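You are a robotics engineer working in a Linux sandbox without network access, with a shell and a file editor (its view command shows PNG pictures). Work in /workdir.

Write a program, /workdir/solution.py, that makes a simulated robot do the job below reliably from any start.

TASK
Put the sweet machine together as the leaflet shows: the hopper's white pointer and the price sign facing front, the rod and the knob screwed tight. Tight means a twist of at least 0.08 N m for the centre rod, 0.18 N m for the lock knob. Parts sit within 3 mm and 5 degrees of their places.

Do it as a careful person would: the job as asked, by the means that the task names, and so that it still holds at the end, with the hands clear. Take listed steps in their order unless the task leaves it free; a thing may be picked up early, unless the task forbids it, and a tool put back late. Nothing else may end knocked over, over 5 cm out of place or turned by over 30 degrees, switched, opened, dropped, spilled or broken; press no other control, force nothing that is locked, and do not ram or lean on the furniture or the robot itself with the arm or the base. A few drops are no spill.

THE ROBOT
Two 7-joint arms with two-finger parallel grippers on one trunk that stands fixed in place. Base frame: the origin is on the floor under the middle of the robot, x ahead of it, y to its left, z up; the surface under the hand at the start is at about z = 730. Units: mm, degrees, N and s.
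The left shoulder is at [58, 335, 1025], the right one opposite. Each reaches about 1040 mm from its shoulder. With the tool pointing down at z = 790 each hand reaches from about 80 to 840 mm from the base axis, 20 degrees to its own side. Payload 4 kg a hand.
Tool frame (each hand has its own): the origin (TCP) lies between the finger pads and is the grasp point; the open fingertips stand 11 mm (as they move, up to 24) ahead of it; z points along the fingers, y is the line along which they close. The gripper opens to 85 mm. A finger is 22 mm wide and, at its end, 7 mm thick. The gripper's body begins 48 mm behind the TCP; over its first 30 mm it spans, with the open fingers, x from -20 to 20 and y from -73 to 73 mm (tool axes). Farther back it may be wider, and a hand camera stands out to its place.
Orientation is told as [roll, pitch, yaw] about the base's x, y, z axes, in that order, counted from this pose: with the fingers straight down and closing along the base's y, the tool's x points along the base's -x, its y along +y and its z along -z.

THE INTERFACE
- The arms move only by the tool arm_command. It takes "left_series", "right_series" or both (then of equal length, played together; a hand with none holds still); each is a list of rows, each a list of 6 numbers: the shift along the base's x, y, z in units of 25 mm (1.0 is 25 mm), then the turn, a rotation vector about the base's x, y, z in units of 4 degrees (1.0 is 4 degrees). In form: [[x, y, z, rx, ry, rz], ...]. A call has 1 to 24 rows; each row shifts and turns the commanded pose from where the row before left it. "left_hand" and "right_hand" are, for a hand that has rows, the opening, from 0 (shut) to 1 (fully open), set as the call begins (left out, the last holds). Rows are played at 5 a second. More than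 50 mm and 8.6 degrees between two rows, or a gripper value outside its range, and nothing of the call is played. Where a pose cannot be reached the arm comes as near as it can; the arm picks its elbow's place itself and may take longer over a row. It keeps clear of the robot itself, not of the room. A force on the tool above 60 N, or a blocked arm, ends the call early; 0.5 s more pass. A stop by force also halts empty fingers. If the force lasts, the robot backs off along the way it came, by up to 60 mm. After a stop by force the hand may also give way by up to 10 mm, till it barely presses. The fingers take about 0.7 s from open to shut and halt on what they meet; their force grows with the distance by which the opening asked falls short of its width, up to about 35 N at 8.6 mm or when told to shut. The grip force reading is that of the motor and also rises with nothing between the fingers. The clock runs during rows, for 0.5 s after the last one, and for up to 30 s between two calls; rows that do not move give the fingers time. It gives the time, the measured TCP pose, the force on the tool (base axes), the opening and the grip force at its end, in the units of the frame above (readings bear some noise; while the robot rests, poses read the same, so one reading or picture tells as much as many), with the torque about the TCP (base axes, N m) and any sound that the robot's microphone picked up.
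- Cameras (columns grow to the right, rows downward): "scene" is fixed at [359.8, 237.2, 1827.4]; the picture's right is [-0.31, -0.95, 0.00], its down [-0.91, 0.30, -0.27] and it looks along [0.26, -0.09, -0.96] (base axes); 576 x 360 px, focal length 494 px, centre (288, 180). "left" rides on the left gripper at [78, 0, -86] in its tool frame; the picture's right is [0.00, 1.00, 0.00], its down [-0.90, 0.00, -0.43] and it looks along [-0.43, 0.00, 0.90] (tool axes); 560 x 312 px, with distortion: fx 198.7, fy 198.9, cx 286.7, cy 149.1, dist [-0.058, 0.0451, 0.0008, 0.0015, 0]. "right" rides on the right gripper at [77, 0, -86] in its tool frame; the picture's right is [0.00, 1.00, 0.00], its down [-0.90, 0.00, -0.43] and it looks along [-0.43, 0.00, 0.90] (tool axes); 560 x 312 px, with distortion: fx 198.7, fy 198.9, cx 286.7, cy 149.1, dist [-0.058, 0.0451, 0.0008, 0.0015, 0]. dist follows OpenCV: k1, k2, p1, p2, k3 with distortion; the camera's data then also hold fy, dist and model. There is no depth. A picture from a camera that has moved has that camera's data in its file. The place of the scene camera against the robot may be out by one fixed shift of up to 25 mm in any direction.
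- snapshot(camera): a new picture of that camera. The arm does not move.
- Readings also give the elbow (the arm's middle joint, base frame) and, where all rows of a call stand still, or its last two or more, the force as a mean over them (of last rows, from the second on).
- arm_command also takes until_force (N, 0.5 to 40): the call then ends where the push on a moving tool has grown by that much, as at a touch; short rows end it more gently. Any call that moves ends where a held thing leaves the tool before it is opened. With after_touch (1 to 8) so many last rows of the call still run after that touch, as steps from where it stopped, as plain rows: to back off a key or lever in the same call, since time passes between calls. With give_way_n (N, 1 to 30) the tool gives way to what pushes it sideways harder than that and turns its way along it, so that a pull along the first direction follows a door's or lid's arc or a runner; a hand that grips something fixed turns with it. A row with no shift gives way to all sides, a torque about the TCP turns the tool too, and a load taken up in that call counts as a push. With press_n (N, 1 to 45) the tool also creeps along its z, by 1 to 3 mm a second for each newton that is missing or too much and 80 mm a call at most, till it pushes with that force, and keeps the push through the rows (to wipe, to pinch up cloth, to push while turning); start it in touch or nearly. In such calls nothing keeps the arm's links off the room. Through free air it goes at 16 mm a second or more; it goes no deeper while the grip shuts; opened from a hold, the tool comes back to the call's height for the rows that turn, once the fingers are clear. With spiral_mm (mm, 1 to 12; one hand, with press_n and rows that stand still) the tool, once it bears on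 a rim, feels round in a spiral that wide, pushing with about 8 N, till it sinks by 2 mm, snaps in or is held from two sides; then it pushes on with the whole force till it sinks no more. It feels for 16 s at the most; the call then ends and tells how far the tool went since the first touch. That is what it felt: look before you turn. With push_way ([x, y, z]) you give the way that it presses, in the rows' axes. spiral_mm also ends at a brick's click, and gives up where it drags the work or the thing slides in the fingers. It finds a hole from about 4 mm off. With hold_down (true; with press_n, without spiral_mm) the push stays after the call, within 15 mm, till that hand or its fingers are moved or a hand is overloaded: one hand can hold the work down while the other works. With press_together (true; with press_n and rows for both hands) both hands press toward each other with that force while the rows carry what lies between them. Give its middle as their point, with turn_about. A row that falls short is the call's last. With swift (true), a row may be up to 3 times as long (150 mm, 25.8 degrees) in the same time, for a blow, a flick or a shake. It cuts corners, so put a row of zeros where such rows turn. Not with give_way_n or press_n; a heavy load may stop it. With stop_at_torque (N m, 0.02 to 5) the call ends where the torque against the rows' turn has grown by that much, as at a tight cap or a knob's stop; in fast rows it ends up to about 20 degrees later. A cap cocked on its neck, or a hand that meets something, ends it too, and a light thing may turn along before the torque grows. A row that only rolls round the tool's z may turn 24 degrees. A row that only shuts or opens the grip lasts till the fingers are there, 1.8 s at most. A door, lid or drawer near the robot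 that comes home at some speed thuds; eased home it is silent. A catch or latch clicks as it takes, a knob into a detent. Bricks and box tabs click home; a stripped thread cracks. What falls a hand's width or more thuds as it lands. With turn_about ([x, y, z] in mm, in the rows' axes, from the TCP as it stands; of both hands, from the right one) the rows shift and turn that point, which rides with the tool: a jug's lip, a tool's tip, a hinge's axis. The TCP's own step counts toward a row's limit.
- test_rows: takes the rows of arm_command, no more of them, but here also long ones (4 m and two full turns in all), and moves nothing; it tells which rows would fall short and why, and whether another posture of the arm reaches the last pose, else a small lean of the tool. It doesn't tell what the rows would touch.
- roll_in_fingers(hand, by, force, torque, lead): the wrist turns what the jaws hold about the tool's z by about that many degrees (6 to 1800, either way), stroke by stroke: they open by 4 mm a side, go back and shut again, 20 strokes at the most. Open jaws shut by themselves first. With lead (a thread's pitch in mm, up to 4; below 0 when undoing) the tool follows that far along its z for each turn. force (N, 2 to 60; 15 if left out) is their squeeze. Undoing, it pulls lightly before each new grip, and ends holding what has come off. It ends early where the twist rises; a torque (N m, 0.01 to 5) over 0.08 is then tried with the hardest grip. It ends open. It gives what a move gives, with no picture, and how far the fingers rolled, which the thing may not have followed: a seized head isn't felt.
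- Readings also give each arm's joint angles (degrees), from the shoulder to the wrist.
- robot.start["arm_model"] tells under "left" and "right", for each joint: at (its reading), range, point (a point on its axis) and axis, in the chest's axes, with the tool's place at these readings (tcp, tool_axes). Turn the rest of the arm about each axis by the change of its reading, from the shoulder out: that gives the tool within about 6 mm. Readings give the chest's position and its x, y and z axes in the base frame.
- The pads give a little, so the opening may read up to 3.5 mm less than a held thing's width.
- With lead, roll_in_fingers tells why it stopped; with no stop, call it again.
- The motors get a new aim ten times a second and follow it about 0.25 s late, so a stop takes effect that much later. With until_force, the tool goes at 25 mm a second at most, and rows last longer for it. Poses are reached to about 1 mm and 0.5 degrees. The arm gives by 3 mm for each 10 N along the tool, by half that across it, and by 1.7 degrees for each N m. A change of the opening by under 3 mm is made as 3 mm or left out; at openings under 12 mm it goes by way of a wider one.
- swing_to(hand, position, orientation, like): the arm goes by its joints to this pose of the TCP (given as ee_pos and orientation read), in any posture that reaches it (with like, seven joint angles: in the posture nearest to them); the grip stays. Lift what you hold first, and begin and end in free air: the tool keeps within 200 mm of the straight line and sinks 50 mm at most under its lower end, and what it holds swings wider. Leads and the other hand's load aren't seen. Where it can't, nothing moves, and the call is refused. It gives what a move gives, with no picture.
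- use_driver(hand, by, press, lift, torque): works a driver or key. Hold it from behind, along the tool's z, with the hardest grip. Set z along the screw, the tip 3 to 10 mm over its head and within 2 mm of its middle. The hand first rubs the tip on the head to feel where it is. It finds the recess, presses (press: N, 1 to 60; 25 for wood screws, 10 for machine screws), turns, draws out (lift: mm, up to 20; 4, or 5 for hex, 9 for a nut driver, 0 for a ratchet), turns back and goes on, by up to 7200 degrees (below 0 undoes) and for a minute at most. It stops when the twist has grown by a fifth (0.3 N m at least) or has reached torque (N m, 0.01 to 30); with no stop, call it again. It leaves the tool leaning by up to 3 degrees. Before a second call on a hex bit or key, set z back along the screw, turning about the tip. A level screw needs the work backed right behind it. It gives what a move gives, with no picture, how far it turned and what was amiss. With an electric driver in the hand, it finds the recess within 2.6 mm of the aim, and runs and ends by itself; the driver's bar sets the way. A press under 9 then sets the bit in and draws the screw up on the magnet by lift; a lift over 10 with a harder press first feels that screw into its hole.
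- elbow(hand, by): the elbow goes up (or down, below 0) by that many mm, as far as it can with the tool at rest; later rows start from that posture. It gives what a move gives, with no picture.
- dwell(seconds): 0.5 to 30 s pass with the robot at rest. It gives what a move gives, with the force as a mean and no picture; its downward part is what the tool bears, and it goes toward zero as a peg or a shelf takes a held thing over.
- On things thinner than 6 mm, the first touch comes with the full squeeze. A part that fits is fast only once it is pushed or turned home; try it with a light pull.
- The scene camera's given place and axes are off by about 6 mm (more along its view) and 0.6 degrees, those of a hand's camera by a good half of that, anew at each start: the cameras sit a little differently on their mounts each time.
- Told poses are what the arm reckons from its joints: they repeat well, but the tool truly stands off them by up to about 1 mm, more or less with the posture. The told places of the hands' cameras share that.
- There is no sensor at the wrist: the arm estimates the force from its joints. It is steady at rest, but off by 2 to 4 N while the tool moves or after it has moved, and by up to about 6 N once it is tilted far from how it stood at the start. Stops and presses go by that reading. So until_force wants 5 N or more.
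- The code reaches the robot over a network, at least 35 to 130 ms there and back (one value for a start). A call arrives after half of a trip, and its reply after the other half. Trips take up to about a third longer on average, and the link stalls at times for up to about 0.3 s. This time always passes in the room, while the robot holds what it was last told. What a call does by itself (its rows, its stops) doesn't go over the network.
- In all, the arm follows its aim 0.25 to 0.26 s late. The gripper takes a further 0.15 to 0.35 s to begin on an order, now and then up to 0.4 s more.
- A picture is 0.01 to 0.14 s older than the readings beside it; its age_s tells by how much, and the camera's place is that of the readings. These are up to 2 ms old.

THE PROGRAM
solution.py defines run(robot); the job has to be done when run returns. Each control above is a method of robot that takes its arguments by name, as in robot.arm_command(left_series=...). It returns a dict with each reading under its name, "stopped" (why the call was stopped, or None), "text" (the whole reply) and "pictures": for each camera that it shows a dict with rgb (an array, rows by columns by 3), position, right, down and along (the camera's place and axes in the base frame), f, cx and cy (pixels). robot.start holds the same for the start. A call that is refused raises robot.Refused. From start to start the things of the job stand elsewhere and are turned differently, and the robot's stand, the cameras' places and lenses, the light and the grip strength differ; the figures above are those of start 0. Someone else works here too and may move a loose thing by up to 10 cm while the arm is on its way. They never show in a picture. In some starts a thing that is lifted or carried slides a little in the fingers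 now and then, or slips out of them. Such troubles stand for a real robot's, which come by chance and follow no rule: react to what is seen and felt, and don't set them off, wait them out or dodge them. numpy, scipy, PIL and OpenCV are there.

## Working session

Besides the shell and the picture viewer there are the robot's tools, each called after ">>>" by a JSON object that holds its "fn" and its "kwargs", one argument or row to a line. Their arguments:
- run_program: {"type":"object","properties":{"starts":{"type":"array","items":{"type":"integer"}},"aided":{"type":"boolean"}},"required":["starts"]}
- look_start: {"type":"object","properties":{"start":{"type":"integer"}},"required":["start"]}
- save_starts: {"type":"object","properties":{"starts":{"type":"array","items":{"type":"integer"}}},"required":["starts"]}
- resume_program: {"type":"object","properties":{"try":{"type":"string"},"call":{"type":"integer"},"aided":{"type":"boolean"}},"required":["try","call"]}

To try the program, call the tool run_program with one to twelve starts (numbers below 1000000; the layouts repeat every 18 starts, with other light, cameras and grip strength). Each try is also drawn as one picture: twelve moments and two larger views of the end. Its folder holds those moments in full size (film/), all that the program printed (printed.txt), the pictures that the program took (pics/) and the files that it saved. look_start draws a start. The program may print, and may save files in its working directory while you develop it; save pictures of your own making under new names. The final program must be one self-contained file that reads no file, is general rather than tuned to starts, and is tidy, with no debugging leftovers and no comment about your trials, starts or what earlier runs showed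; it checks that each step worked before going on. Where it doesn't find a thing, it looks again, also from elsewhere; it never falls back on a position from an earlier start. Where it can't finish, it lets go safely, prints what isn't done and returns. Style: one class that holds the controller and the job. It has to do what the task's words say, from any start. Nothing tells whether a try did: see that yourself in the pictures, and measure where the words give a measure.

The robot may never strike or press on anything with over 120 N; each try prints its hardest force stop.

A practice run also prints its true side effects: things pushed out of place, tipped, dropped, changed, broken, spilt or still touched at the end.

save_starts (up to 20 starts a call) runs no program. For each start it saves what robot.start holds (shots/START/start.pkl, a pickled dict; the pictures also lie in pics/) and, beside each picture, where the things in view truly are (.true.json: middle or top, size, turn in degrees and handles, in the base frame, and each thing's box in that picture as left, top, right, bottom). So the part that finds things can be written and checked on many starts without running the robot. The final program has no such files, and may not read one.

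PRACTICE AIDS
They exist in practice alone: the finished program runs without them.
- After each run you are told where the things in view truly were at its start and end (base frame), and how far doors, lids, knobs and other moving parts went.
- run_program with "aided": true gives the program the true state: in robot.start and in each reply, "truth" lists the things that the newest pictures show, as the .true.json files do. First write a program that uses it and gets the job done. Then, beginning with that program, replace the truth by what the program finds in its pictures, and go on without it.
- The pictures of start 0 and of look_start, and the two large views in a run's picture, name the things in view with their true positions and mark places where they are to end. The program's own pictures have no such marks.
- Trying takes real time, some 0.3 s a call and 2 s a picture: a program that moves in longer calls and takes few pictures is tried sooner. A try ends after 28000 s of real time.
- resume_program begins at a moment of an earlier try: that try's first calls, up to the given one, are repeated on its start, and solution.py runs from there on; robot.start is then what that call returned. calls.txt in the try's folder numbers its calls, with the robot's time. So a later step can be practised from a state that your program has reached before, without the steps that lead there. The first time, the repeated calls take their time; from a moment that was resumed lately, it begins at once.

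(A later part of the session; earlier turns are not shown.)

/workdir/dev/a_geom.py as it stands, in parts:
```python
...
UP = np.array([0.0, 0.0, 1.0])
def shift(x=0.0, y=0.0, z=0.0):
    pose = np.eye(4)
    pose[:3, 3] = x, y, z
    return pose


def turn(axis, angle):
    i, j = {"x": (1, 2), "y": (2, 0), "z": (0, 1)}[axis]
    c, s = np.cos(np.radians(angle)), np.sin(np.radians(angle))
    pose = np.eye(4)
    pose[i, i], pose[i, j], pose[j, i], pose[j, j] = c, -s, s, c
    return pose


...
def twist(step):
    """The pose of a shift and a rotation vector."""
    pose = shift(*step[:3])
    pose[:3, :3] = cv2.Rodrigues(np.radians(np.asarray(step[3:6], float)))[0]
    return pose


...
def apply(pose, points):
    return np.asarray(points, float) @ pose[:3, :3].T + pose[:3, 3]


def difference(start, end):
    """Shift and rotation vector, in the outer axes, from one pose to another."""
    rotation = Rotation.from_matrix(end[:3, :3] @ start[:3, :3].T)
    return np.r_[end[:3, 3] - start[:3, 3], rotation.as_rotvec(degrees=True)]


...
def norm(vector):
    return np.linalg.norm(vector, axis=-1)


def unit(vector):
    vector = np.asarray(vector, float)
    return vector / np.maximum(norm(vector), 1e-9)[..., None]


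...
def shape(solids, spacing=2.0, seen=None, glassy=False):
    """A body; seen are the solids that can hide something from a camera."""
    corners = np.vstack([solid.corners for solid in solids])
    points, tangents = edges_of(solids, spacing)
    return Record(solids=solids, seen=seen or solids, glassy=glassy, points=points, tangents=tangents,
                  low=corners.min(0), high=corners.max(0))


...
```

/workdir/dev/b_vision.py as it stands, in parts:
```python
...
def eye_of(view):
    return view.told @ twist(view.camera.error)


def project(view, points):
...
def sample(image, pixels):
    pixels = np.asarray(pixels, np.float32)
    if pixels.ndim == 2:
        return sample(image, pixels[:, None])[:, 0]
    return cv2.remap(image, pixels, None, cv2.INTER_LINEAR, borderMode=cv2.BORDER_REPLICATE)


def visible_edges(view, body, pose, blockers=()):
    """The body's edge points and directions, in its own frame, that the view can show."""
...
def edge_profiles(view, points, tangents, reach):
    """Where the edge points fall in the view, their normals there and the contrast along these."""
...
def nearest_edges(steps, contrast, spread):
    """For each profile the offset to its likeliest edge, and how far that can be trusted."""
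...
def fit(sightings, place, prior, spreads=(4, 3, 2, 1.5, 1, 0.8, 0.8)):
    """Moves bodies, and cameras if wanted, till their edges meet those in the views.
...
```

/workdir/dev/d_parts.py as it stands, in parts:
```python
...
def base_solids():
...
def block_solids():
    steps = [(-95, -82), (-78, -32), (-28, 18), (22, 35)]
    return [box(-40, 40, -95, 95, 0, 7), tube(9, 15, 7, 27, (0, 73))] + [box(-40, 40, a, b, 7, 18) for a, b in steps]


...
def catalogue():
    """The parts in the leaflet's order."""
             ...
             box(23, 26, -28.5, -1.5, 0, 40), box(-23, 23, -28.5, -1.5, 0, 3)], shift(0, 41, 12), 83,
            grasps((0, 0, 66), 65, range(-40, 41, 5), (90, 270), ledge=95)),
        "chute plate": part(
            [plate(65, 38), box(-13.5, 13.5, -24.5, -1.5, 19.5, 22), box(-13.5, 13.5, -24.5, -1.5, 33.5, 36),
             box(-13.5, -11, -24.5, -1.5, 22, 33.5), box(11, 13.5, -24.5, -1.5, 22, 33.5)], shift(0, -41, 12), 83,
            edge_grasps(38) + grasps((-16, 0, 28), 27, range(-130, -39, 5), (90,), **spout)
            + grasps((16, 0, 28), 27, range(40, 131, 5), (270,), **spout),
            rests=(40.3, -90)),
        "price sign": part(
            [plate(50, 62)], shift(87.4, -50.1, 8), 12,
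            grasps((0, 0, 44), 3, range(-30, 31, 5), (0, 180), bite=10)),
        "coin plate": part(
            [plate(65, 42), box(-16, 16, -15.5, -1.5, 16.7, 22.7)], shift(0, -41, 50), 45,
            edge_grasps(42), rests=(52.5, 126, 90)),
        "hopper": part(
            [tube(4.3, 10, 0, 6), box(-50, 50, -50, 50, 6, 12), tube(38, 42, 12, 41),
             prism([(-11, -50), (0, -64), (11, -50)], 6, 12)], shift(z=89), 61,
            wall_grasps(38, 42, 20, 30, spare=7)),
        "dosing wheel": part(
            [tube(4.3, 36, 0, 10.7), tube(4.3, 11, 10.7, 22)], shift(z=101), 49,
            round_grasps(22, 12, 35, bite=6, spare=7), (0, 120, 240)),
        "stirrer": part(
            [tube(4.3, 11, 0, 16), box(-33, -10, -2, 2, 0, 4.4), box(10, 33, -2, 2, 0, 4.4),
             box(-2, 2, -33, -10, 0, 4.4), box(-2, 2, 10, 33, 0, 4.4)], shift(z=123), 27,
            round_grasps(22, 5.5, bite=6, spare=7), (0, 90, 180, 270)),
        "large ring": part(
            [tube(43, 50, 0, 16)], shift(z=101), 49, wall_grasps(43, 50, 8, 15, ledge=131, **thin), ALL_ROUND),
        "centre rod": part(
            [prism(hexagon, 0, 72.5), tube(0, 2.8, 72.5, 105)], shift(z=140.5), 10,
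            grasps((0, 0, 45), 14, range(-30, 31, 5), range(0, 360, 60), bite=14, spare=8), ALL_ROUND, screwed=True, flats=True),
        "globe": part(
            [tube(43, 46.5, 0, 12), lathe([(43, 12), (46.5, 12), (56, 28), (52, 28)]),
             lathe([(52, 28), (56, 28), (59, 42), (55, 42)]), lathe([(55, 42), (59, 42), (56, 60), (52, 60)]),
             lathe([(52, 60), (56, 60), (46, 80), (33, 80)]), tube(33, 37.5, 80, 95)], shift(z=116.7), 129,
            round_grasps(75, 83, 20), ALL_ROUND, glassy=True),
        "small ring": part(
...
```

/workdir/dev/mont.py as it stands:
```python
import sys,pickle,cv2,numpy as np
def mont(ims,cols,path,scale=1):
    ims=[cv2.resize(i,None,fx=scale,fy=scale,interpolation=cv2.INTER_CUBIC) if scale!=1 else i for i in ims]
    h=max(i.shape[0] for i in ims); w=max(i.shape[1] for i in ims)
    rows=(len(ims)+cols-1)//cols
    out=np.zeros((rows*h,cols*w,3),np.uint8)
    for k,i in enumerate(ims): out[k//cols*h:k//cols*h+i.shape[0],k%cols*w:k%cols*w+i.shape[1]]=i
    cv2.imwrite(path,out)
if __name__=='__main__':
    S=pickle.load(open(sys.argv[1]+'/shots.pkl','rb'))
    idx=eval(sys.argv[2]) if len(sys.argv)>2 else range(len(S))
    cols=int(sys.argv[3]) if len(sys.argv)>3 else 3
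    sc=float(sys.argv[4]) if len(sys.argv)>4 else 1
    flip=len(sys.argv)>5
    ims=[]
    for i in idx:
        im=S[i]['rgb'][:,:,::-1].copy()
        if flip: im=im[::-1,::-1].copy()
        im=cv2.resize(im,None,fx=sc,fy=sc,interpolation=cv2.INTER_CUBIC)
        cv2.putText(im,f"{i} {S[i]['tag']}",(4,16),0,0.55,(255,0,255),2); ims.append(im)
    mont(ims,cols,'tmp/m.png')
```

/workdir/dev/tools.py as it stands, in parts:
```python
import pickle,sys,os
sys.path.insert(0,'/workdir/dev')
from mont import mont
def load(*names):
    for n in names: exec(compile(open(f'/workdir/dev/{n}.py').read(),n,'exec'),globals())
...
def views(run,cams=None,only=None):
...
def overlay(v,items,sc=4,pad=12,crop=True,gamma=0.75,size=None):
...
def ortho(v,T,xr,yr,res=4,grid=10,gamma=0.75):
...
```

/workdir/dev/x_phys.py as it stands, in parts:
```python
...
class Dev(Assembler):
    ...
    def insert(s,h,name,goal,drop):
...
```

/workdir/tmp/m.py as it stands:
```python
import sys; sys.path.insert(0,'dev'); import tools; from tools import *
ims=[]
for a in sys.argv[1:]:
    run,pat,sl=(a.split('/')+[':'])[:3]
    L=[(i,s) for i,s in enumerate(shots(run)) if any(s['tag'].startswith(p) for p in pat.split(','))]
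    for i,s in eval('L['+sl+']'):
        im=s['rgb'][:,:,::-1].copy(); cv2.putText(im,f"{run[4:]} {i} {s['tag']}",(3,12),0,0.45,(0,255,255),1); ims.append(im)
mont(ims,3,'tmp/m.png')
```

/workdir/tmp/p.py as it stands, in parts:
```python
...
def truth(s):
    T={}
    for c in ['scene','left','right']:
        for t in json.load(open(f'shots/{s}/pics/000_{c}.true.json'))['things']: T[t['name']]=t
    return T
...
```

View /workdir/tmp/m1.png

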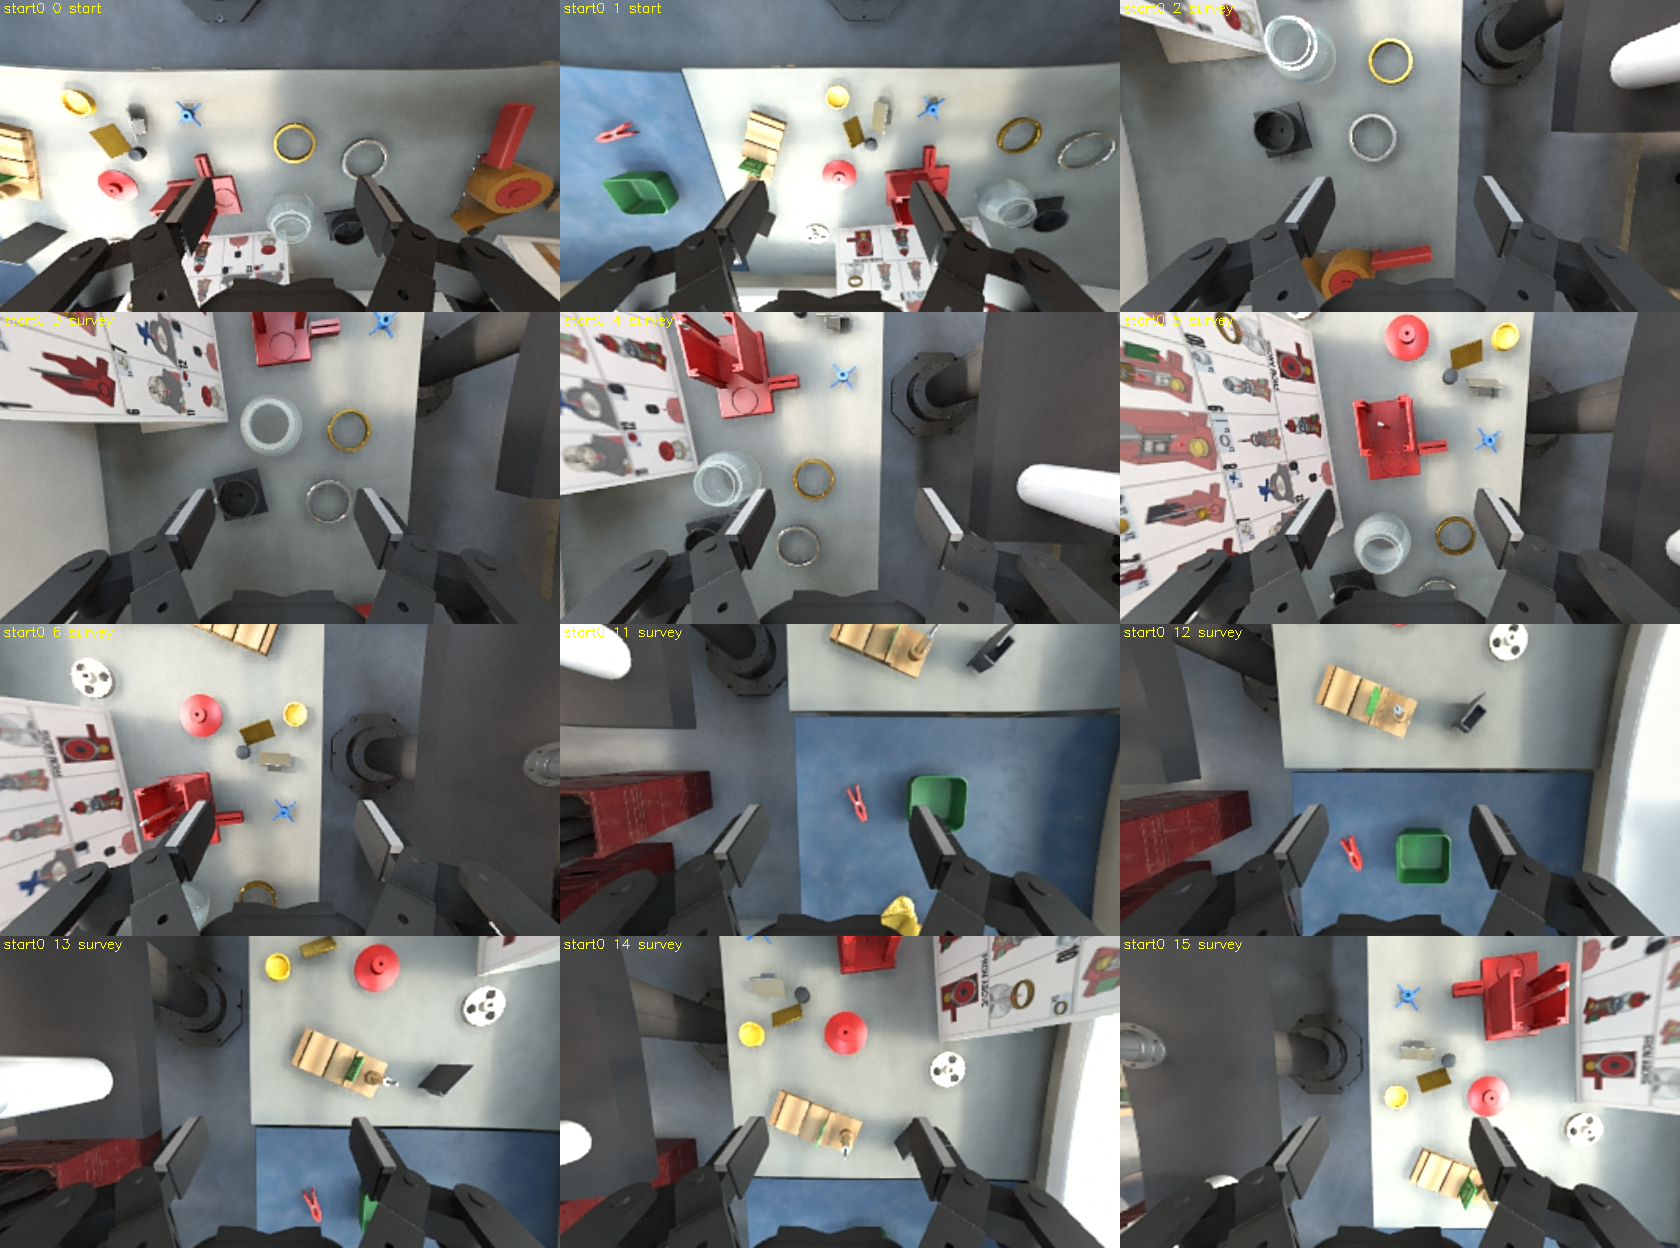

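View /workdir/tmp/m.png

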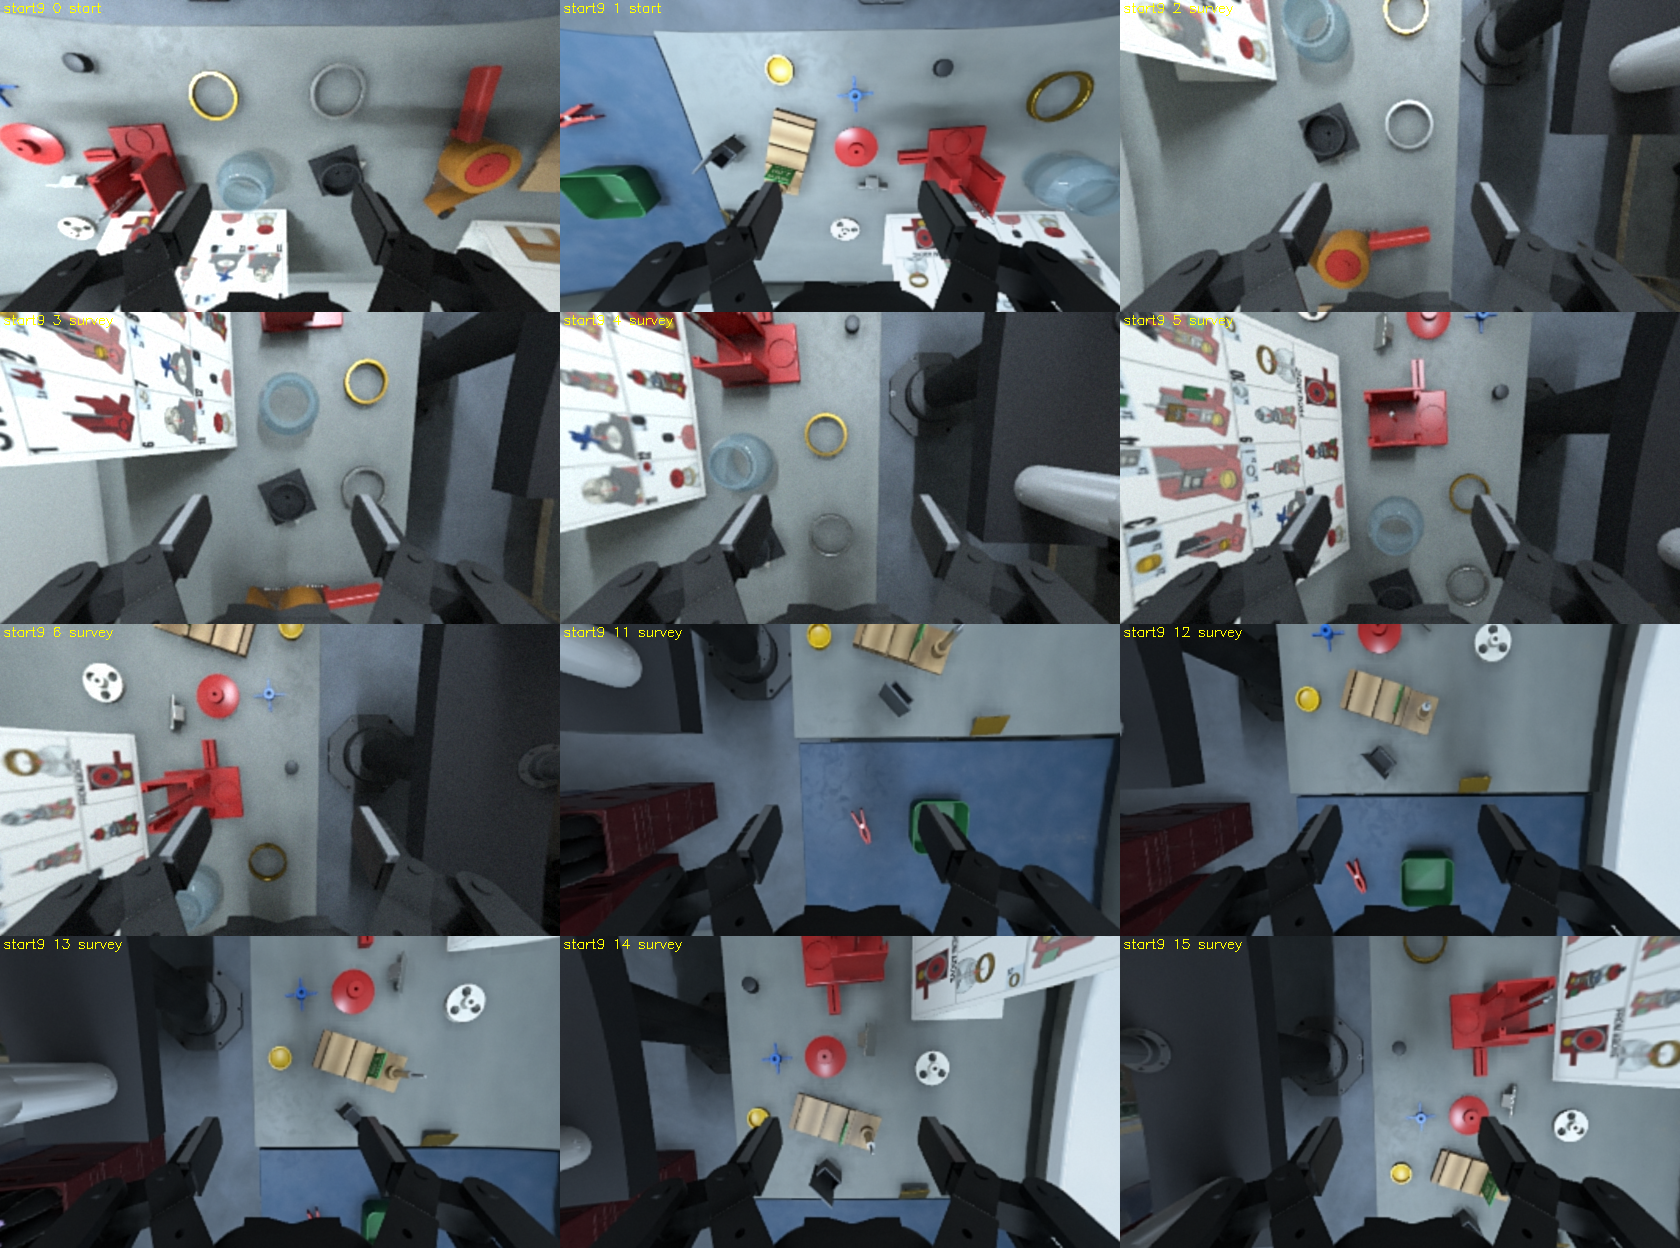

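```bash
cd /workdir; export OMP_NUM_THREADS=1; cat >> dev/tools.py <<'EOF'
RUNS16=[f'016_start{s}' for s in (0,2,3,4,5,7,8,9,11,13,16,17)]
def bodies_all():
    P=catalogue(); B={n:p.body for n,p in P.items()}; B.update(base=shape(base_solids()),block=shape(block_solids())); return P,B
TN={'base':'sweet machine base','block':'parts block'}
def tpose(truth,n,B):
    t=truth[TN.get(n,n)]; b=B[n]; tilt=t['tilt']
    if n=='chute plate' and tilt==90: tilt=-90
    if n=='chute plate' and tilt==38: tilt=40.3
    return shift(*t['centre'])@turn('z',t['yaw'])@turn('x',tilt)@shift(*-(b.low+b.high)/2)
def start_truth(run):
    import json
    s=int(run.split('start')[1])%18; T={}
    for c in ['scene','left','right']:
        for t in json.load(open(f'/workdir/shots/{s}/pics/000_{c}.true.json'))['things']: T[t['name']]=t
    return T
np.set_printoptions(suppress=True,precision=2,linewidth=170); cv2.setNumThreads(1)
EOF
cat > tmp/c1.py <<'EOF'
import sys,time; sys.path.insert(0,'dev'); import tools; tools.load('c_grip','d_parts','e_plan'); from tools import *
P,B=bodies_all()
for run in RUNS16[:int(sys.argv[1])]:
    V,cams=views(run,only=('cal','survey','start')); T=start_truth(run)
    base=tpose(T,'base',B); base[2,3]=730
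    g=shift(2,-2)@base@turn('z',1.5)
    def place(x):
        cams['left'].error=x[3:10]; cams['right'].error=x[10:17]
        return [g@shift(*x[:2])@turn('z',x[2])]*len(V)
    t0=time.time()
    x,q,C=fit([(v,B['base'],()) for v in V],place,[10,10,5]+[2,2,5,.4,.4,.4,.3]*2,spreads=(4,4,3,3,2,2,1.5,1.5,1,1,.8,.8))
    print(run,np.round(q,2),difference(base,place(x)[0])[[0,1,5]],x[3:10],x[10:],round(time.time()-t0,1))
    if run==RUNS16[0]:
        print(np.sqrt(np.diag(C)))
        mont([overlay(v,[(B['base'],place(x)[0],())],size=420) for v in V if v.tag=='cal'],4,'tmp/m.png')
EOF
python tmp/c1.py 12
```

```text
016_start0 0.68 [-1.37 -0.27 -0.35] [ 1.14  5.41 -0.83  0.23  0.21  0.01  0.15] [ 6.72  1.93  2.49 -0.24 -0.46 -0.25 -0.38] 1.9
[0.04 0.04 0.04 0.16 0.16 0.44 0.03 0.03 0.02 0.16 0.17 0.19 0.47 0.04 0.04 0.03 0.19]
016_start2 0.63 [ 0.46  1.5  -0.25] [ 0.54 -1.74 -2.63 -0.44 -0.01  0.01 -0.14] [ 0.93 -0.17 -6.92 -0.03 -0.42  0.39  0.21] 2.0
016_start3 0.61 [-1.03 -1.51  0.36] [ 3.65  2.94 -1.13 -0.23 -0.04 -0.19 -0.  ] [-1.66 -0.87 -4.5   0.18  0.08 -0.17 -0.09] 2.0
016_start4 0.61 [-0.38 -0.94  0.02] [ 0.82  0.21 -5.13  0.26 -0.24  0.13 -0.1 ] [ 0.61  3.39 -8.87  0.31  0.13  0.23  0.11] 2.0
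016_start5 0.64 [-0.09 -0.74 -0.31] [-2.14 -2.12  0.21  0.04  0.33  0.36  0.05] [-1.23  2.26 -8.78 -0.24 -0.09  0.07 -0.14] 1.8
016_start7 0.63 [ 0.45 -1.    0.16] [ 1.39 -0.86  0.57 -0.09 -0.14  0.44 -0.09] [-0.48  6.56 -1.21 -0.27  0.16 -0.2   0.  ] 1.9
016_start8 0.6 [-0.59  1.14  0.45] [-4.05 -2.45 -2.05 -0.52  0.02 -0.21  0.13] [-2.02 -2.11 -1.52 -0.26  0.12  0.05 -0.26] 1.9
016_start9 0.63 [ 0.11 -1.03 -0.12] [ 2.06  0.38  0.65 -0.01  0.7   0.04  0.07] [ 0.36  2.31 -3.98  0.18 -0.46  0.25 -0.08] 1.8
016_start11 0.62 [-0.86 -0.29  0.33] [ 2.47 -1.67 -3.   -0.28  0.17 -0.05 -0.04] [ 1.31  2.97 -2.37  0.27  0.19  0.37 -0.01] 1.9
016_start13 0.61 [0.21 0.19 0.23] [ 0.52 -0.96 -3.31 -0.15  0.12 -0.56  0.24] [-1.66  0.27 -9.62  0.19  0.11 -0.08 -0.22] 1.9
016_start16 0.61 [ 0.43 -0.32  0.27] [ 2.43 -2.   -0.78 -0.21 -0.17  0.04 -0.15] [-0.14 -1.35  1.53 -0.6   0.32  0.36  0.19] 1.9
016_start17 0.65 [-0.44 -1.1  -0.21] [ 2.22  1.35 -6.05 -0.23  0.03  0.46  0.53] [ 0.23  1.4  -4.68  0.12  0.18  0.29 -0.27] 1.9
```

View /workdir/tmp/m.png

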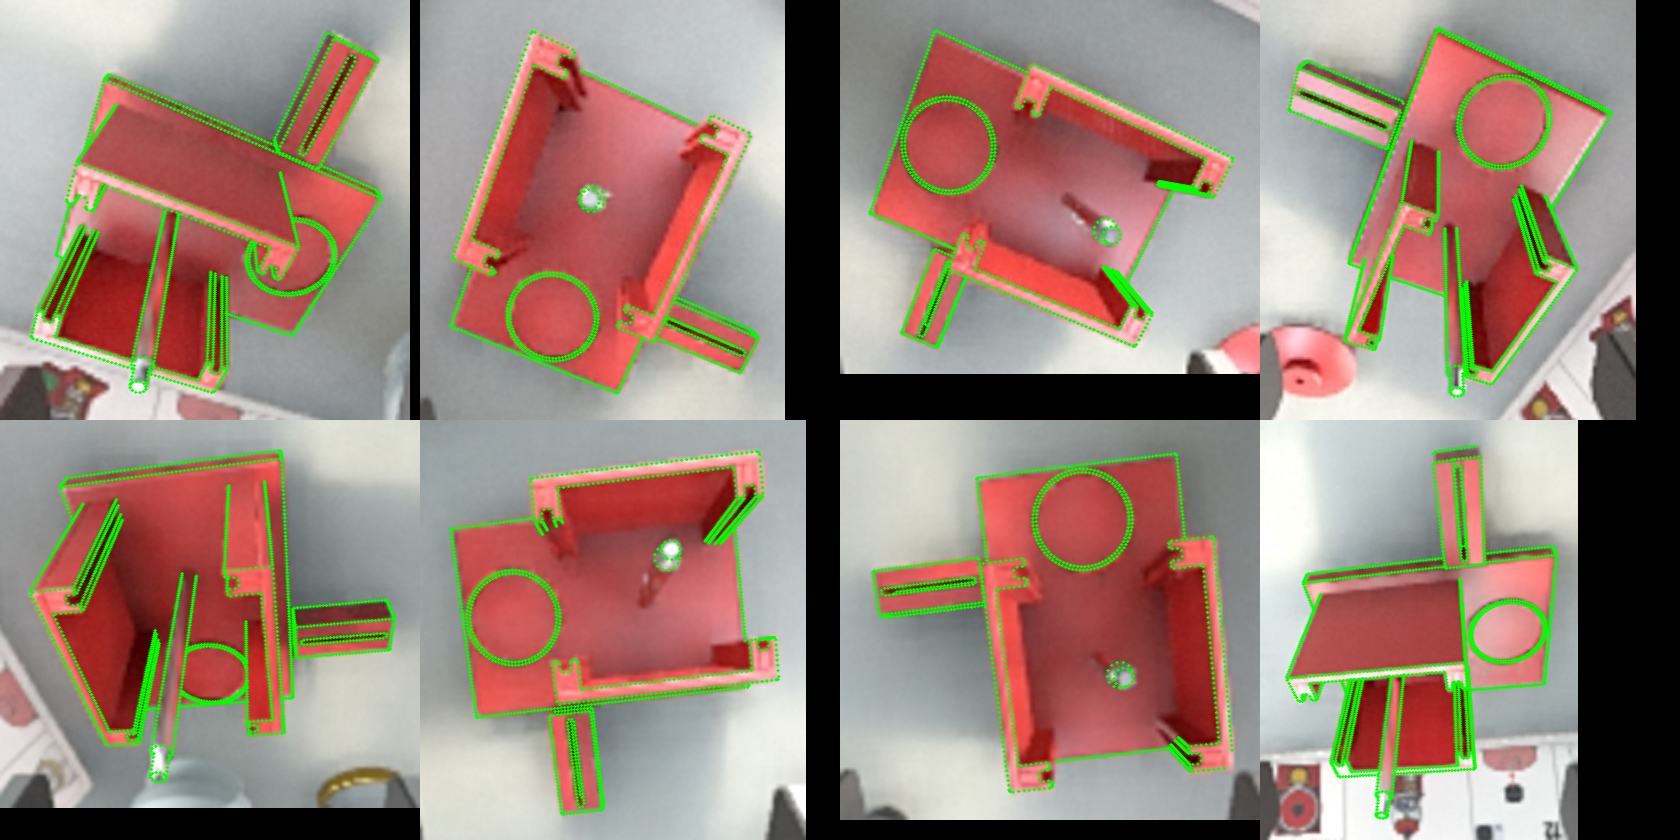

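```bash
cd /workdir; export OMP_NUM_THREADS=1; cat > tmp/c2.py <<'EOF'
import sys,time; sys.path.insert(0,'dev'); import tools; tools.load('c_grip','d_parts','e_plan'); from tools import *
P,B=bodies_all()
for gam in (0.5,1,2.2):
  R=[]
  for run in RUNS16[::2]:
    V,cams=views(run,only=('cal','survey','start')); T=start_truth(run)
    for v in V: v.smooth=cv2.GaussianBlur(((v.rgb+4)/140)**gam*140/gam*0.7,(0,0),0.6)
    base=tpose(T,'base',B); base[2,3]=730
    g=base
    def place(x):
        cams['left'].error=x[3:10]; cams['right'].error=x[10:17]
        return [g@shift(*x[:2],x[17])@turn('z',x[2])@np.diag([1+x[18]/100,1+x[19]/100,1+x[20]/100,1])]*len(V)
    x,q,C=fit([(v,B['base'],()) for v in V],place,[10,10,5]+[3,3,5,.4,.4,.4,.3]*2+[3,1,1,1],spreads=(4,4,3,3,2,2,1.5,1.5,1,1,1,.8,.8,.8,.8))
    R.append([q,x[5],x[12],x[9],x[16],*x[17:]])
  print(gam); print(np.array(R)); print(np.mean(R,0),np.sqrt(np.diag(C))[17:])
EOF
python tmp/c2.py
```

```text
0.5
[[ 0.69  1.71  5.17 -0.06 -0.47 -1.05 -0.62 -0.88  0.51]
 [ 0.63  1.63 -1.55 -0.16 -0.34 -1.46 -0.51 -1.24  0.71]
 [ 0.64  1.94 -6.65 -0.01 -0.31 -1.27 -0.29 -0.93  0.74]
 [ 0.6   0.73  0.56 -0.02 -0.29 -1.63 -0.49 -0.54  0.54]
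 [ 0.62  0.01 -0.2  -0.16 -0.18 -2.04 -0.37 -0.8   1.04]
 [ 0.62  0.02  2.44 -0.16  0.04 -0.69 -0.09 -0.56  0.79]]
[ 0.63  1.   -0.04 -0.09 -0.26 -1.36 -0.4  -0.83  0.72] [0.23 0.11 0.1  0.2 ]
1
[[ 0.67  1.56  4.94 -0.03 -0.4  -0.79 -0.6  -0.77  0.42]
 [ 0.6   1.43 -1.93 -0.16 -0.3  -1.04 -0.45 -0.91  0.5 ]
 [ 0.57  2.18 -6.49  0.01 -0.28 -1.13 -0.33 -0.7   0.51]
 [ 0.56  0.49  0.21  0.01 -0.19 -1.4  -0.37 -0.41  0.63]
 [ 0.57 -0.16 -0.25 -0.26 -0.17 -1.45 -0.27 -0.71  0.64]
 [ 0.59  0.02  2.75 -0.06  0.06 -0.59 -0.08 -0.52  0.75]]
[ 0.59  0.92 -0.13 -0.08 -0.22 -1.07 -0.35 -0.67  0.58] [0.24 0.11 0.1  0.2 ]
2.2
[[ 0.6   1.13  4.45 -0.02 -0.26 -0.17 -0.74 -0.53  0.06]
 [ 0.48  1.33 -2.16 -0.09 -0.21 -0.62 -0.67 -0.77  0.22]
 [ 0.43  1.88 -6.82  0.01 -0.18 -0.7  -0.67 -0.53  0.34]
 [ 0.44  0.8   0.22  0.04 -0.09 -1.01 -0.58 -0.21  0.34]
 [ 0.43  0.26  0.15 -0.18 -0.07 -1.25 -0.37 -0.63  0.32]
 [ 0.48  0.09  4.68  0.01 -0.22 -0.07 -0.86 -0.72  0.41]]
[ 0.48  0.92  0.08 -0.04 -0.17 -0.64 -0.65 -0.57  0.28] [0.27 0.12 0.12 0.22]
```

```bash
cd /workdir; export OMP_NUM_THREADS=1; cat > dev/bundle.py <<'EOF'
"""offline: refine model planes/radii from saved runs"""
import sys,time; sys.path.insert(0,'/workdir/dev'); import tools; tools.load('c_grip','d_parts','e_plan'); from tools import *
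import collections
P,B=bodies_all()
ORDER=list(P)
def keys_of(name,body,pts,tan):
    """for each point list of (key,direction)"""
    out=[[] for _ in pts]; done=np.zeros(len(pts),bool)
    for s in body.solids:
        if s.axis is None: continue
        d=pts[:,:2]-s.axis; r=norm(d); u=np.c_[unit(d),0*r]
        circ=(np.abs((tan*u).sum(1))<1e-3)&(np.abs(tan[:,2])<1e-3)
        O=s.outline
        for k,(R,Z) in enumerate(O):
            for i in np.flatnonzero(~done&circ&(np.abs(r-R)<1e-3)&(np.abs(pts[:,2]-Z)<1e-3)):
                out[i]=[((name,'r',R,Z if not (O[:,0]==R).sum()>1 else ''),u[i]),((name,'z',Z,'o'),UP)]; done[i]=True
                if s.axis.any(): out[i].append(((name,'ay',s.axis[1],''),np.array([0,1.,0])))
            a,b=O[k],O[(k+1)%len(O)]; t=((np.c_[r,pts[:,2]]-a)@(b-a))/((b-a)@(b-a)); on=norm(np.c_[r,pts[:,2]]-a-t[:,None]*(b-a))<1e-3
            for i in np.flatnonzero(~done&~circ&on&(t>0)&(t<1)&(np.abs(np.cross(tan,u)[:,2])<1e-3)):
                out[i]=[((name,'r',e[0],e[1] if not (O[:,0]==e[0]).sum()>1 else ''),u[i]*w) for e,w in((a,1-t[i]),(b,t[i]))]; done[i]=True
    for i in np.flatnonzero(~done):
        if np.abs(tan[i]).max()<0.999: continue
        for a in range(3):
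            if abs(tan[i,a])<1e-3:
                v=round(pts[i,a],2); sym=a==0 and abs(v)<57 or a==1 and (name=='base' and abs(v)<47 and abs(pts[i,0])<50 or name in('stirrer','hopper') or abs(v)==1.5)
                out[i].append(((name,'xyz'[a],abs(v) if sym else v,''),np.eye(3)[a]*(np.sign(v) if sym else 1)))
    return out
def gather(run):
    V,cams=views(run); T=start_truth(run)
    poses={n:tpose(T,n,B) for n in B}
    for n in B:
        poses[n][2,3]=min(P[n].rests,key=lambda r:abs(r[2,2]-poses[n][2,2]))[2,3] if n in P else 730
    poses['price sign'][2,3]=poses['centre rod'][2,3]=737
    S=[]; gone=set()
    for v in V:
        if v.tag.startswith(('trouble','stuck')): break
        if v.tag.startswith(('lifted','over','after','on')): gone.add(v.tag.split(' ',1)[1])
        if v.tag.startswith(('lifted','over','on')): continue
        for n in B:
            if n in gone or n=='base' and len(gone)>1: continue
            t=v.truth.get(TN.get(n,n))
            if t is None or norm(np.array(t['centre'])-T[TN.get(n,n)]['centre'])>1.5: continue
            d=norm(apply(poses[n],B[n].high/2+B[n].low/2)-v.told[:3,3])
            if d>(480 if n in('base','block') else 400): continue
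            S.append((v,n))
    return V,cams,poses,S
def solve(runs,gam=1.0,its=(3,3,2,2,1.5,1.2,1,1,.8,.8)):
    H=collections.defaultdict(float); allk={}; systems=[]; out={}
    for run in runs:
        V,cams,poses,S=gather(run)
        for v in V:
            if gam!=.5: v.smooth=cv2.GaussianBlur(((v.rgb+4)/140)**gam*140/gam*0.8,(0,0),0.6)
            v.told0=v.told.copy(); v.dx=np.zeros(3)
        vs=list({id(v):v for v,_ in S}.values()); names=list(B)
        ix={}; prior=[]
        def add(k,p): ix[k]=len(prior); prior.extend(p)
        for h in('left','right'): add(h,[3,3,4,.4,.4,.4,.3])
        for n in names: add(n,[3,3,*([1.5,3,3] if n in('chute plate','coin plate','price sign') else [.01,.01,.01]),2])
        for v in vs: add(id(v),[.4]*3)
        prior=np.array(prior); x=np.zeros(len(prior)); p0=dict(poses)
        for it,spread in enumerate(its):
            if it in(0,4):
                shown=[visible_edges(v,B[n],poses[n],[(B[m],poses[m]) for m in('base','globe','block','price sign','centre rod') if m!=n and (n=='block' or m in('base','block'))]+[(B[m],poses['base']@P[m].seat) for m in v.shot.get('seated',{})]) for v,n in S]
            last=it==len(its)-1; A=[];b=[];W=[];K=[]
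            for (v,n),(pts,tan) in zip(S,shown):
                if len(pts)<8: continue
                X=apply(poses[n],pts); px,nr,steps,con,ln=edge_profiles(v,X,tan@poses[n][:3,:3].T,np.ceil(2.5*spread))
                off,tr=nearest_edges(steps,con,spread)
                J=np.stack([((project(v,X+e*.02)-px)*nr).sum(1)/.02 for e in np.eye(3)],1)
                a=np.zeros((len(X),len(x))); E=eye_of(v); c=apply(poses[n],(B[n].low+B[n].high)/2)
                i=ix[v.hand]; a[:,i:i+3]=-J@E[:3,:3]; a[:,i+3:i+6]=-np.cross(X-E[:3,3],J)@E[:3,:3]*np.pi/180; a[:,i+6]=((px-v.centre)*nr).sum(1)/100
                i=ix[n]; a[:,i:i+3]=J; a[:,i+3:i+6]=np.cross(X-c,J)*np.pi/180
                i=ix[id(v)]; a[:,i:i+3]=-J
                A.append(a); b.append(off); W.append(tr*np.minimum(ln,1))
                if last:
                    Jb=J@poses[n][:3,:3]; sg=np.sign((sample(v.smooth,px+nr*(off[:,None]+1))-sample(v.smooth,px+nr*(off[:,None]-1))).sum(1))
                    K+=[[(k,d@j) for k,d in ks]+[(('bias','','',''),-s)] for ks,j,s in zip(keys_of(n,B[n],pts,tan),Jb,sg)]
            A=np.vstack(A); b=np.concatenate(b); W=np.concatenate(W)
            N=(A.T*W)@A+np.diag(prior**-2); g=(A.T*W)@b-x/prior**2
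            if last:
                for ks in K:
                    for k,_ in ks: allk.setdefault(k,len(allk))
                D=np.zeros((len(b),400),np.float32)
                for r,ks in enumerate(K):
                    for k,val in ks: D[r,allk[k]]+=val
                C=(D.T*W)@A; Ni=np.linalg.inv(N)
                systems.append(((D.T*W)@D-C@Ni@C.T,(D.T*W)@b-C@Ni@g))
            x=x+np.linalg.solve(N,g)*(1.3 if spread>1 else 1.0)
            for h in('left','right'): cams[h].error=x[ix[h]:ix[h]+7]
            for n in names:
                c=apply(p0[n],(B[n].low+B[n].high)/2); poses[n]=shift(*c)@twist(x[ix[n]:ix[n]+6])@shift(*-c)@p0[n]
            for v in vs: v.told=shift(*x[ix[id(v)]:ix[id(v)]+3])@v.told0
        out[run]=dict(cams={h:cams[h].error for h in('left','right')},poses=poses)
        print(run,len(S),cams['left'].error,cams['right'].error,'viewerr',np.std([x[ix[id(v)]:ix[id(v)]+3] for v in vs],0),flush=True)
        del V,S,vs,A,D
    n=len(allk); N=sum(s[0] for s in systems)[:n,:n]+np.eye(n)*1.0; g=sum(s[1] for s in systems)[:n]
    d=np.linalg.solve(N,g)*1.3; sd=np.sqrt(np.diag(np.linalg.inv(N)))
    for name in ['bias']+list(B):
        print(name,':',' '.join(f"{k[1]}{k[2]}{'@'+str(k[3]) if k[3]!='' else ''}:{d[i]:+.2f}"+('?' if sd[i]>.25 else '') for k,i in sorted(allk.items(),key=lambda e:str(e[0][1])+f'{e[0][2]:>8}') if k[0]==name and sd[i]<.6))
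    pickle.dump(out,open('/workdir/tmp/bundle.pkl','wb'))
if __name__=='__main__': solve(RUNS16[:int(sys.argv[2])],float(sys.argv[1]))
EOF
time python dev/bundle.py 1 12
```

```text
016_start0 91 [1.25 5.63 0.07 0.32 0.16 0.03 0.14] [ 6.03  1.89  2.54 -0.31 -0.32 -0.3  -0.29] viewerr [0.33 0.32 0.23]
016_start2 174 [ 1.38 -1.78 -2.58 -0.41 -0.11 -0.1  -0.18] [ 0.82 -0.41 -5.61 -0.   -0.39  0.37  0.08] viewerr [0.42 0.35 0.28]
016_start3 111 [ 4.15  3.44 -0.48 -0.11 -0.1  -0.21 -0.11] [-1.37 -1.13 -4.27  0.12 -0.02 -0.07 -0.09] viewerr [0.26 0.36 0.22]
016_start4 117 [ 0.75  0.05 -5.71  0.26 -0.18 -0.02 -0.03] [ 0.59  2.88 -7.63  0.25  0.13  0.25 -0.13] viewerr [0.18 0.36 0.21]
016_start5 109 [-1.81 -1.84  1.5   0.14  0.27  0.35 -0.2 ] [-1.18  1.91 -7.56 -0.28 -0.11  0.06 -0.22] viewerr [0.25 0.34 0.3 ]
016_start7 92 [ 1.78 -1.09  1.1  -0.1  -0.2   0.26 -0.23] [-0.85  6.21  0.1  -0.27  0.21 -0.19 -0.07] viewerr [0.22 0.36 0.25]
016_start8 121 [-3.14 -1.92 -1.13 -0.35 -0.22 -0.25  0.23] [-1.57 -1.92 -1.49 -0.19  0.04  0.14 -0.08] viewerr [0.29 0.54 0.29]
016_start9 115 [ 2.86  0.26  0.77 -0.01  0.56 -0.06  0.09] [-0.34  2.39 -2.53  0.28 -0.35  0.37 -0.2 ] viewerr [0.26 0.38 0.27]
016_start11 96 [ 3.03 -1.19 -1.68 -0.17  0.03 -0.06 -0.16] [ 0.86  2.72 -2.62  0.24  0.25  0.42  0.07] viewerr [0.36 0.42 0.25]
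016_start13 104 [ 0.84 -0.83 -1.86 -0.11  0.05 -0.55 -0.08] [-2.32 -0.41 -8.02  0.11  0.21 -0.06 -0.58] viewerr [0.29 0.31 0.31]
016_start16 120 [ 2.71 -1.42 -0.3  -0.05 -0.19 -0.03 -0.17] [ 0.05 -1.26  2.81 -0.56  0.3   0.33  0.03] viewerr [0.28 0.42 0.2 ]
016_start17 171 [ 3.62  1.8  -4.38 -0.13 -0.22  0.33  0.2 ] [ 0.47  1.94 -4.75  0.27  0.2   0.14  0.01] viewerr [0.27 0.53 0.28]
bias : :-0.04
catch dish : r21.0:-0.38 r24.0:+0.30 z0.0@o:+2.52 z14.0@o:-0.28
coin box : x23.0:-0.11 x26.0:-0.21 x32.5:-0.39 y1.5:+0.33 y-28.5:+0.63 y-31.5:+0.55 z0.0:+0.66 z40.0:-0.35 z81.0:-0.46
chute plate : x11.0:-0.29? x13.5:+0.24 x32.5:-0.28 y1.5:+0.01 y-24.5:+0.52 z0.0:+0.84? z19.5:+0.67? z22.0:-0.55? z33.5:-0.89? z36.0:+0.58? z38.0:+0.45?
price sign : x25.0:-0.48 y1.5:-0.10 z62.0:-0.86?
coin plate : x16.0:+0.86? x32.5:-0.28 y1.5:+0.20 y-15.5:+1.59? z0.0:+0.12? z42.0:-0.59?
hopper : r38.0:-0.29 r42.0:+0.06 x50.0:+0.00 y50.0:-0.34 y64.0:-0.45? z6.0:+1.27? z12.0:-0.52? z41.0@o:-0.81
dosing wheel : r4.3:-0.37 r11.0:+0.09 r36.0:+0.50 z0.0@o:+1.22 z10.7@o:-0.41 z22.0@o:-0.15
stirrer : r4.3:-0.22 r11.0:-0.18 x2.0:+0.12 x33.0:-0.29 y2.0:+0.12 y33.0:-0.23 z0.0@o:+0.95 z0.0:+0.68 z4.4:-0.25 z16.0@o:-0.79
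large ring : r43.0:-0.43 r50.0:-0.09 z0.0@o:+0.66? z16.0@o:-1.03?
centre rod : r2.8:-0.13 x4.04:-0.82 x8.08:+1.14? y0.0:+0.63? y7.0:+0.25 y-7.0:-0.35 z72.5:-0.12? z105.0@o:-0.30
globe : r33.0@80.0:+0.33 r33.0:+0.12 r37.5:-0.29 r43.0:+0.33 r46.0@80.0:-0.59 r46.5:-0.32 r46.5@12.0:+0.58? r56.0@28.0:-1.20? r56.0@60.0:+0.33 r59.0@42.0:-0.15 z0.0@o:-0.30 z80.0@o:-0.34 z95.0@o:-0.20
small ring : r38.2:-0.30 r44.0:-0.37 z0.0@o:+0.48 z14.0@o:-0.66
domed lid : r3.5:-0.09 r15.6:-0.07 r44.0:-0.13 z6.0@o:+0.22 z8.6@o:+0.14 z27.0@o:-0.35
lock knob : r14.8:-0.50 z0.0@o:+2.91? z20.0@o:-1.41
base : ay-76.6:+0.17 r2.8:-0.09 r4.0:-0.16 r25.3:-0.14 r27.2:-0.09 x28.5:-0.20 x33.2:-0.31 x41.0:+0.11 x46.0:-0.32 x55.0:-0.02 x58.0:+0.00 x61.5:-0.09 x113.3:-0.07 x116.5:-0.70 y35.7:-0.34 y38.7:-0.12 y43.3:+0.45 y46.3:-0.32 y55.5:-0.19 y-38.0:-0.08 y-48.2:+0.43 y-52.0:+0.03 y-62.0:+0.13 y-106.5:+1.03 z0.0:+1.17 z12.0:-1.50 z14.0@o:-0.19 z20.0:-0.58 z95.0:-0.53 z139.0@o:-0.27 z150.0@o:-0.54
block : ay73.0:+0.36 r9.0:-0.46 r15.0:-0.17 x40.0:-0.16 y18.0:+0.27 y22.0:+0.03 y35.0:+0.09 y95.0:+0.23 y-28.0:+1.04 y-32.0:+1.02? y-78.0:+0.51 y-82.0:-0.06 y-95.0:+0.44 z0.0:+0.71 z7.0:-0.50 z18.0:+0.11 z27.0@o:-0.57
real	0m51.103s
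user	0m47.661s
sys	0m3.381s
```

```bash
cd /workdir; export OMP_NUM_THREADS=1; cat > tmp/o.py <<'EOF'
import sys,time; sys.path.insert(0,'dev'); import tools; tools.load('c_grip','d_parts','e_plan'); from tools import *
P,B=bodies_all(); R=pickle.load(open('tmp/bundle.pkl','rb'))
ims=[]
for run in('016_start2','016_start17'):
    V,cams=views(run,only=('hover',))
    for h in('left','right'): cams[h].error=R[run]['cams'][h]
    seen=set()
    for v in V:
        n=v.tag[6:]
        if n in seen: continue
        seen.add(n); T=R[run]['poses'][n]
        if n=='dosing wheel': ims.append(ortho(v,T@shift(z=10.5),(-42,42),(-42,42),res=4))
        if n=='hopper': ims.append(ortho(v,T@shift(z=12),(-67,67),(-67,67),res=2.5))
        if n in('catch dish','lock knob','coin plate','price sign'):
            px=project(v,apply(T,B[n].points)); lo=np.maximum(px.min(0)-8,0).astype(int); hi=(px.max(0)+8).astype(int)
            im=v.rgb[lo[1]:hi[1],lo[0]:hi[0],::-1].astype('u1'); s=335/max(im.shape); ims.append(cv2.resize(im,None,fx=s,fy=s,interpolation=cv2.INTER_CUBIC))
mont(ims,4,'tmp/m1.png')
EOF
python tmp/o.py; python tmp/m.py "016_start2/over/:" ; python -c "
import cv2; print(cv2.imread('tmp/m.png').shape)"
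```

```text
(1248, 1680, 3)
```

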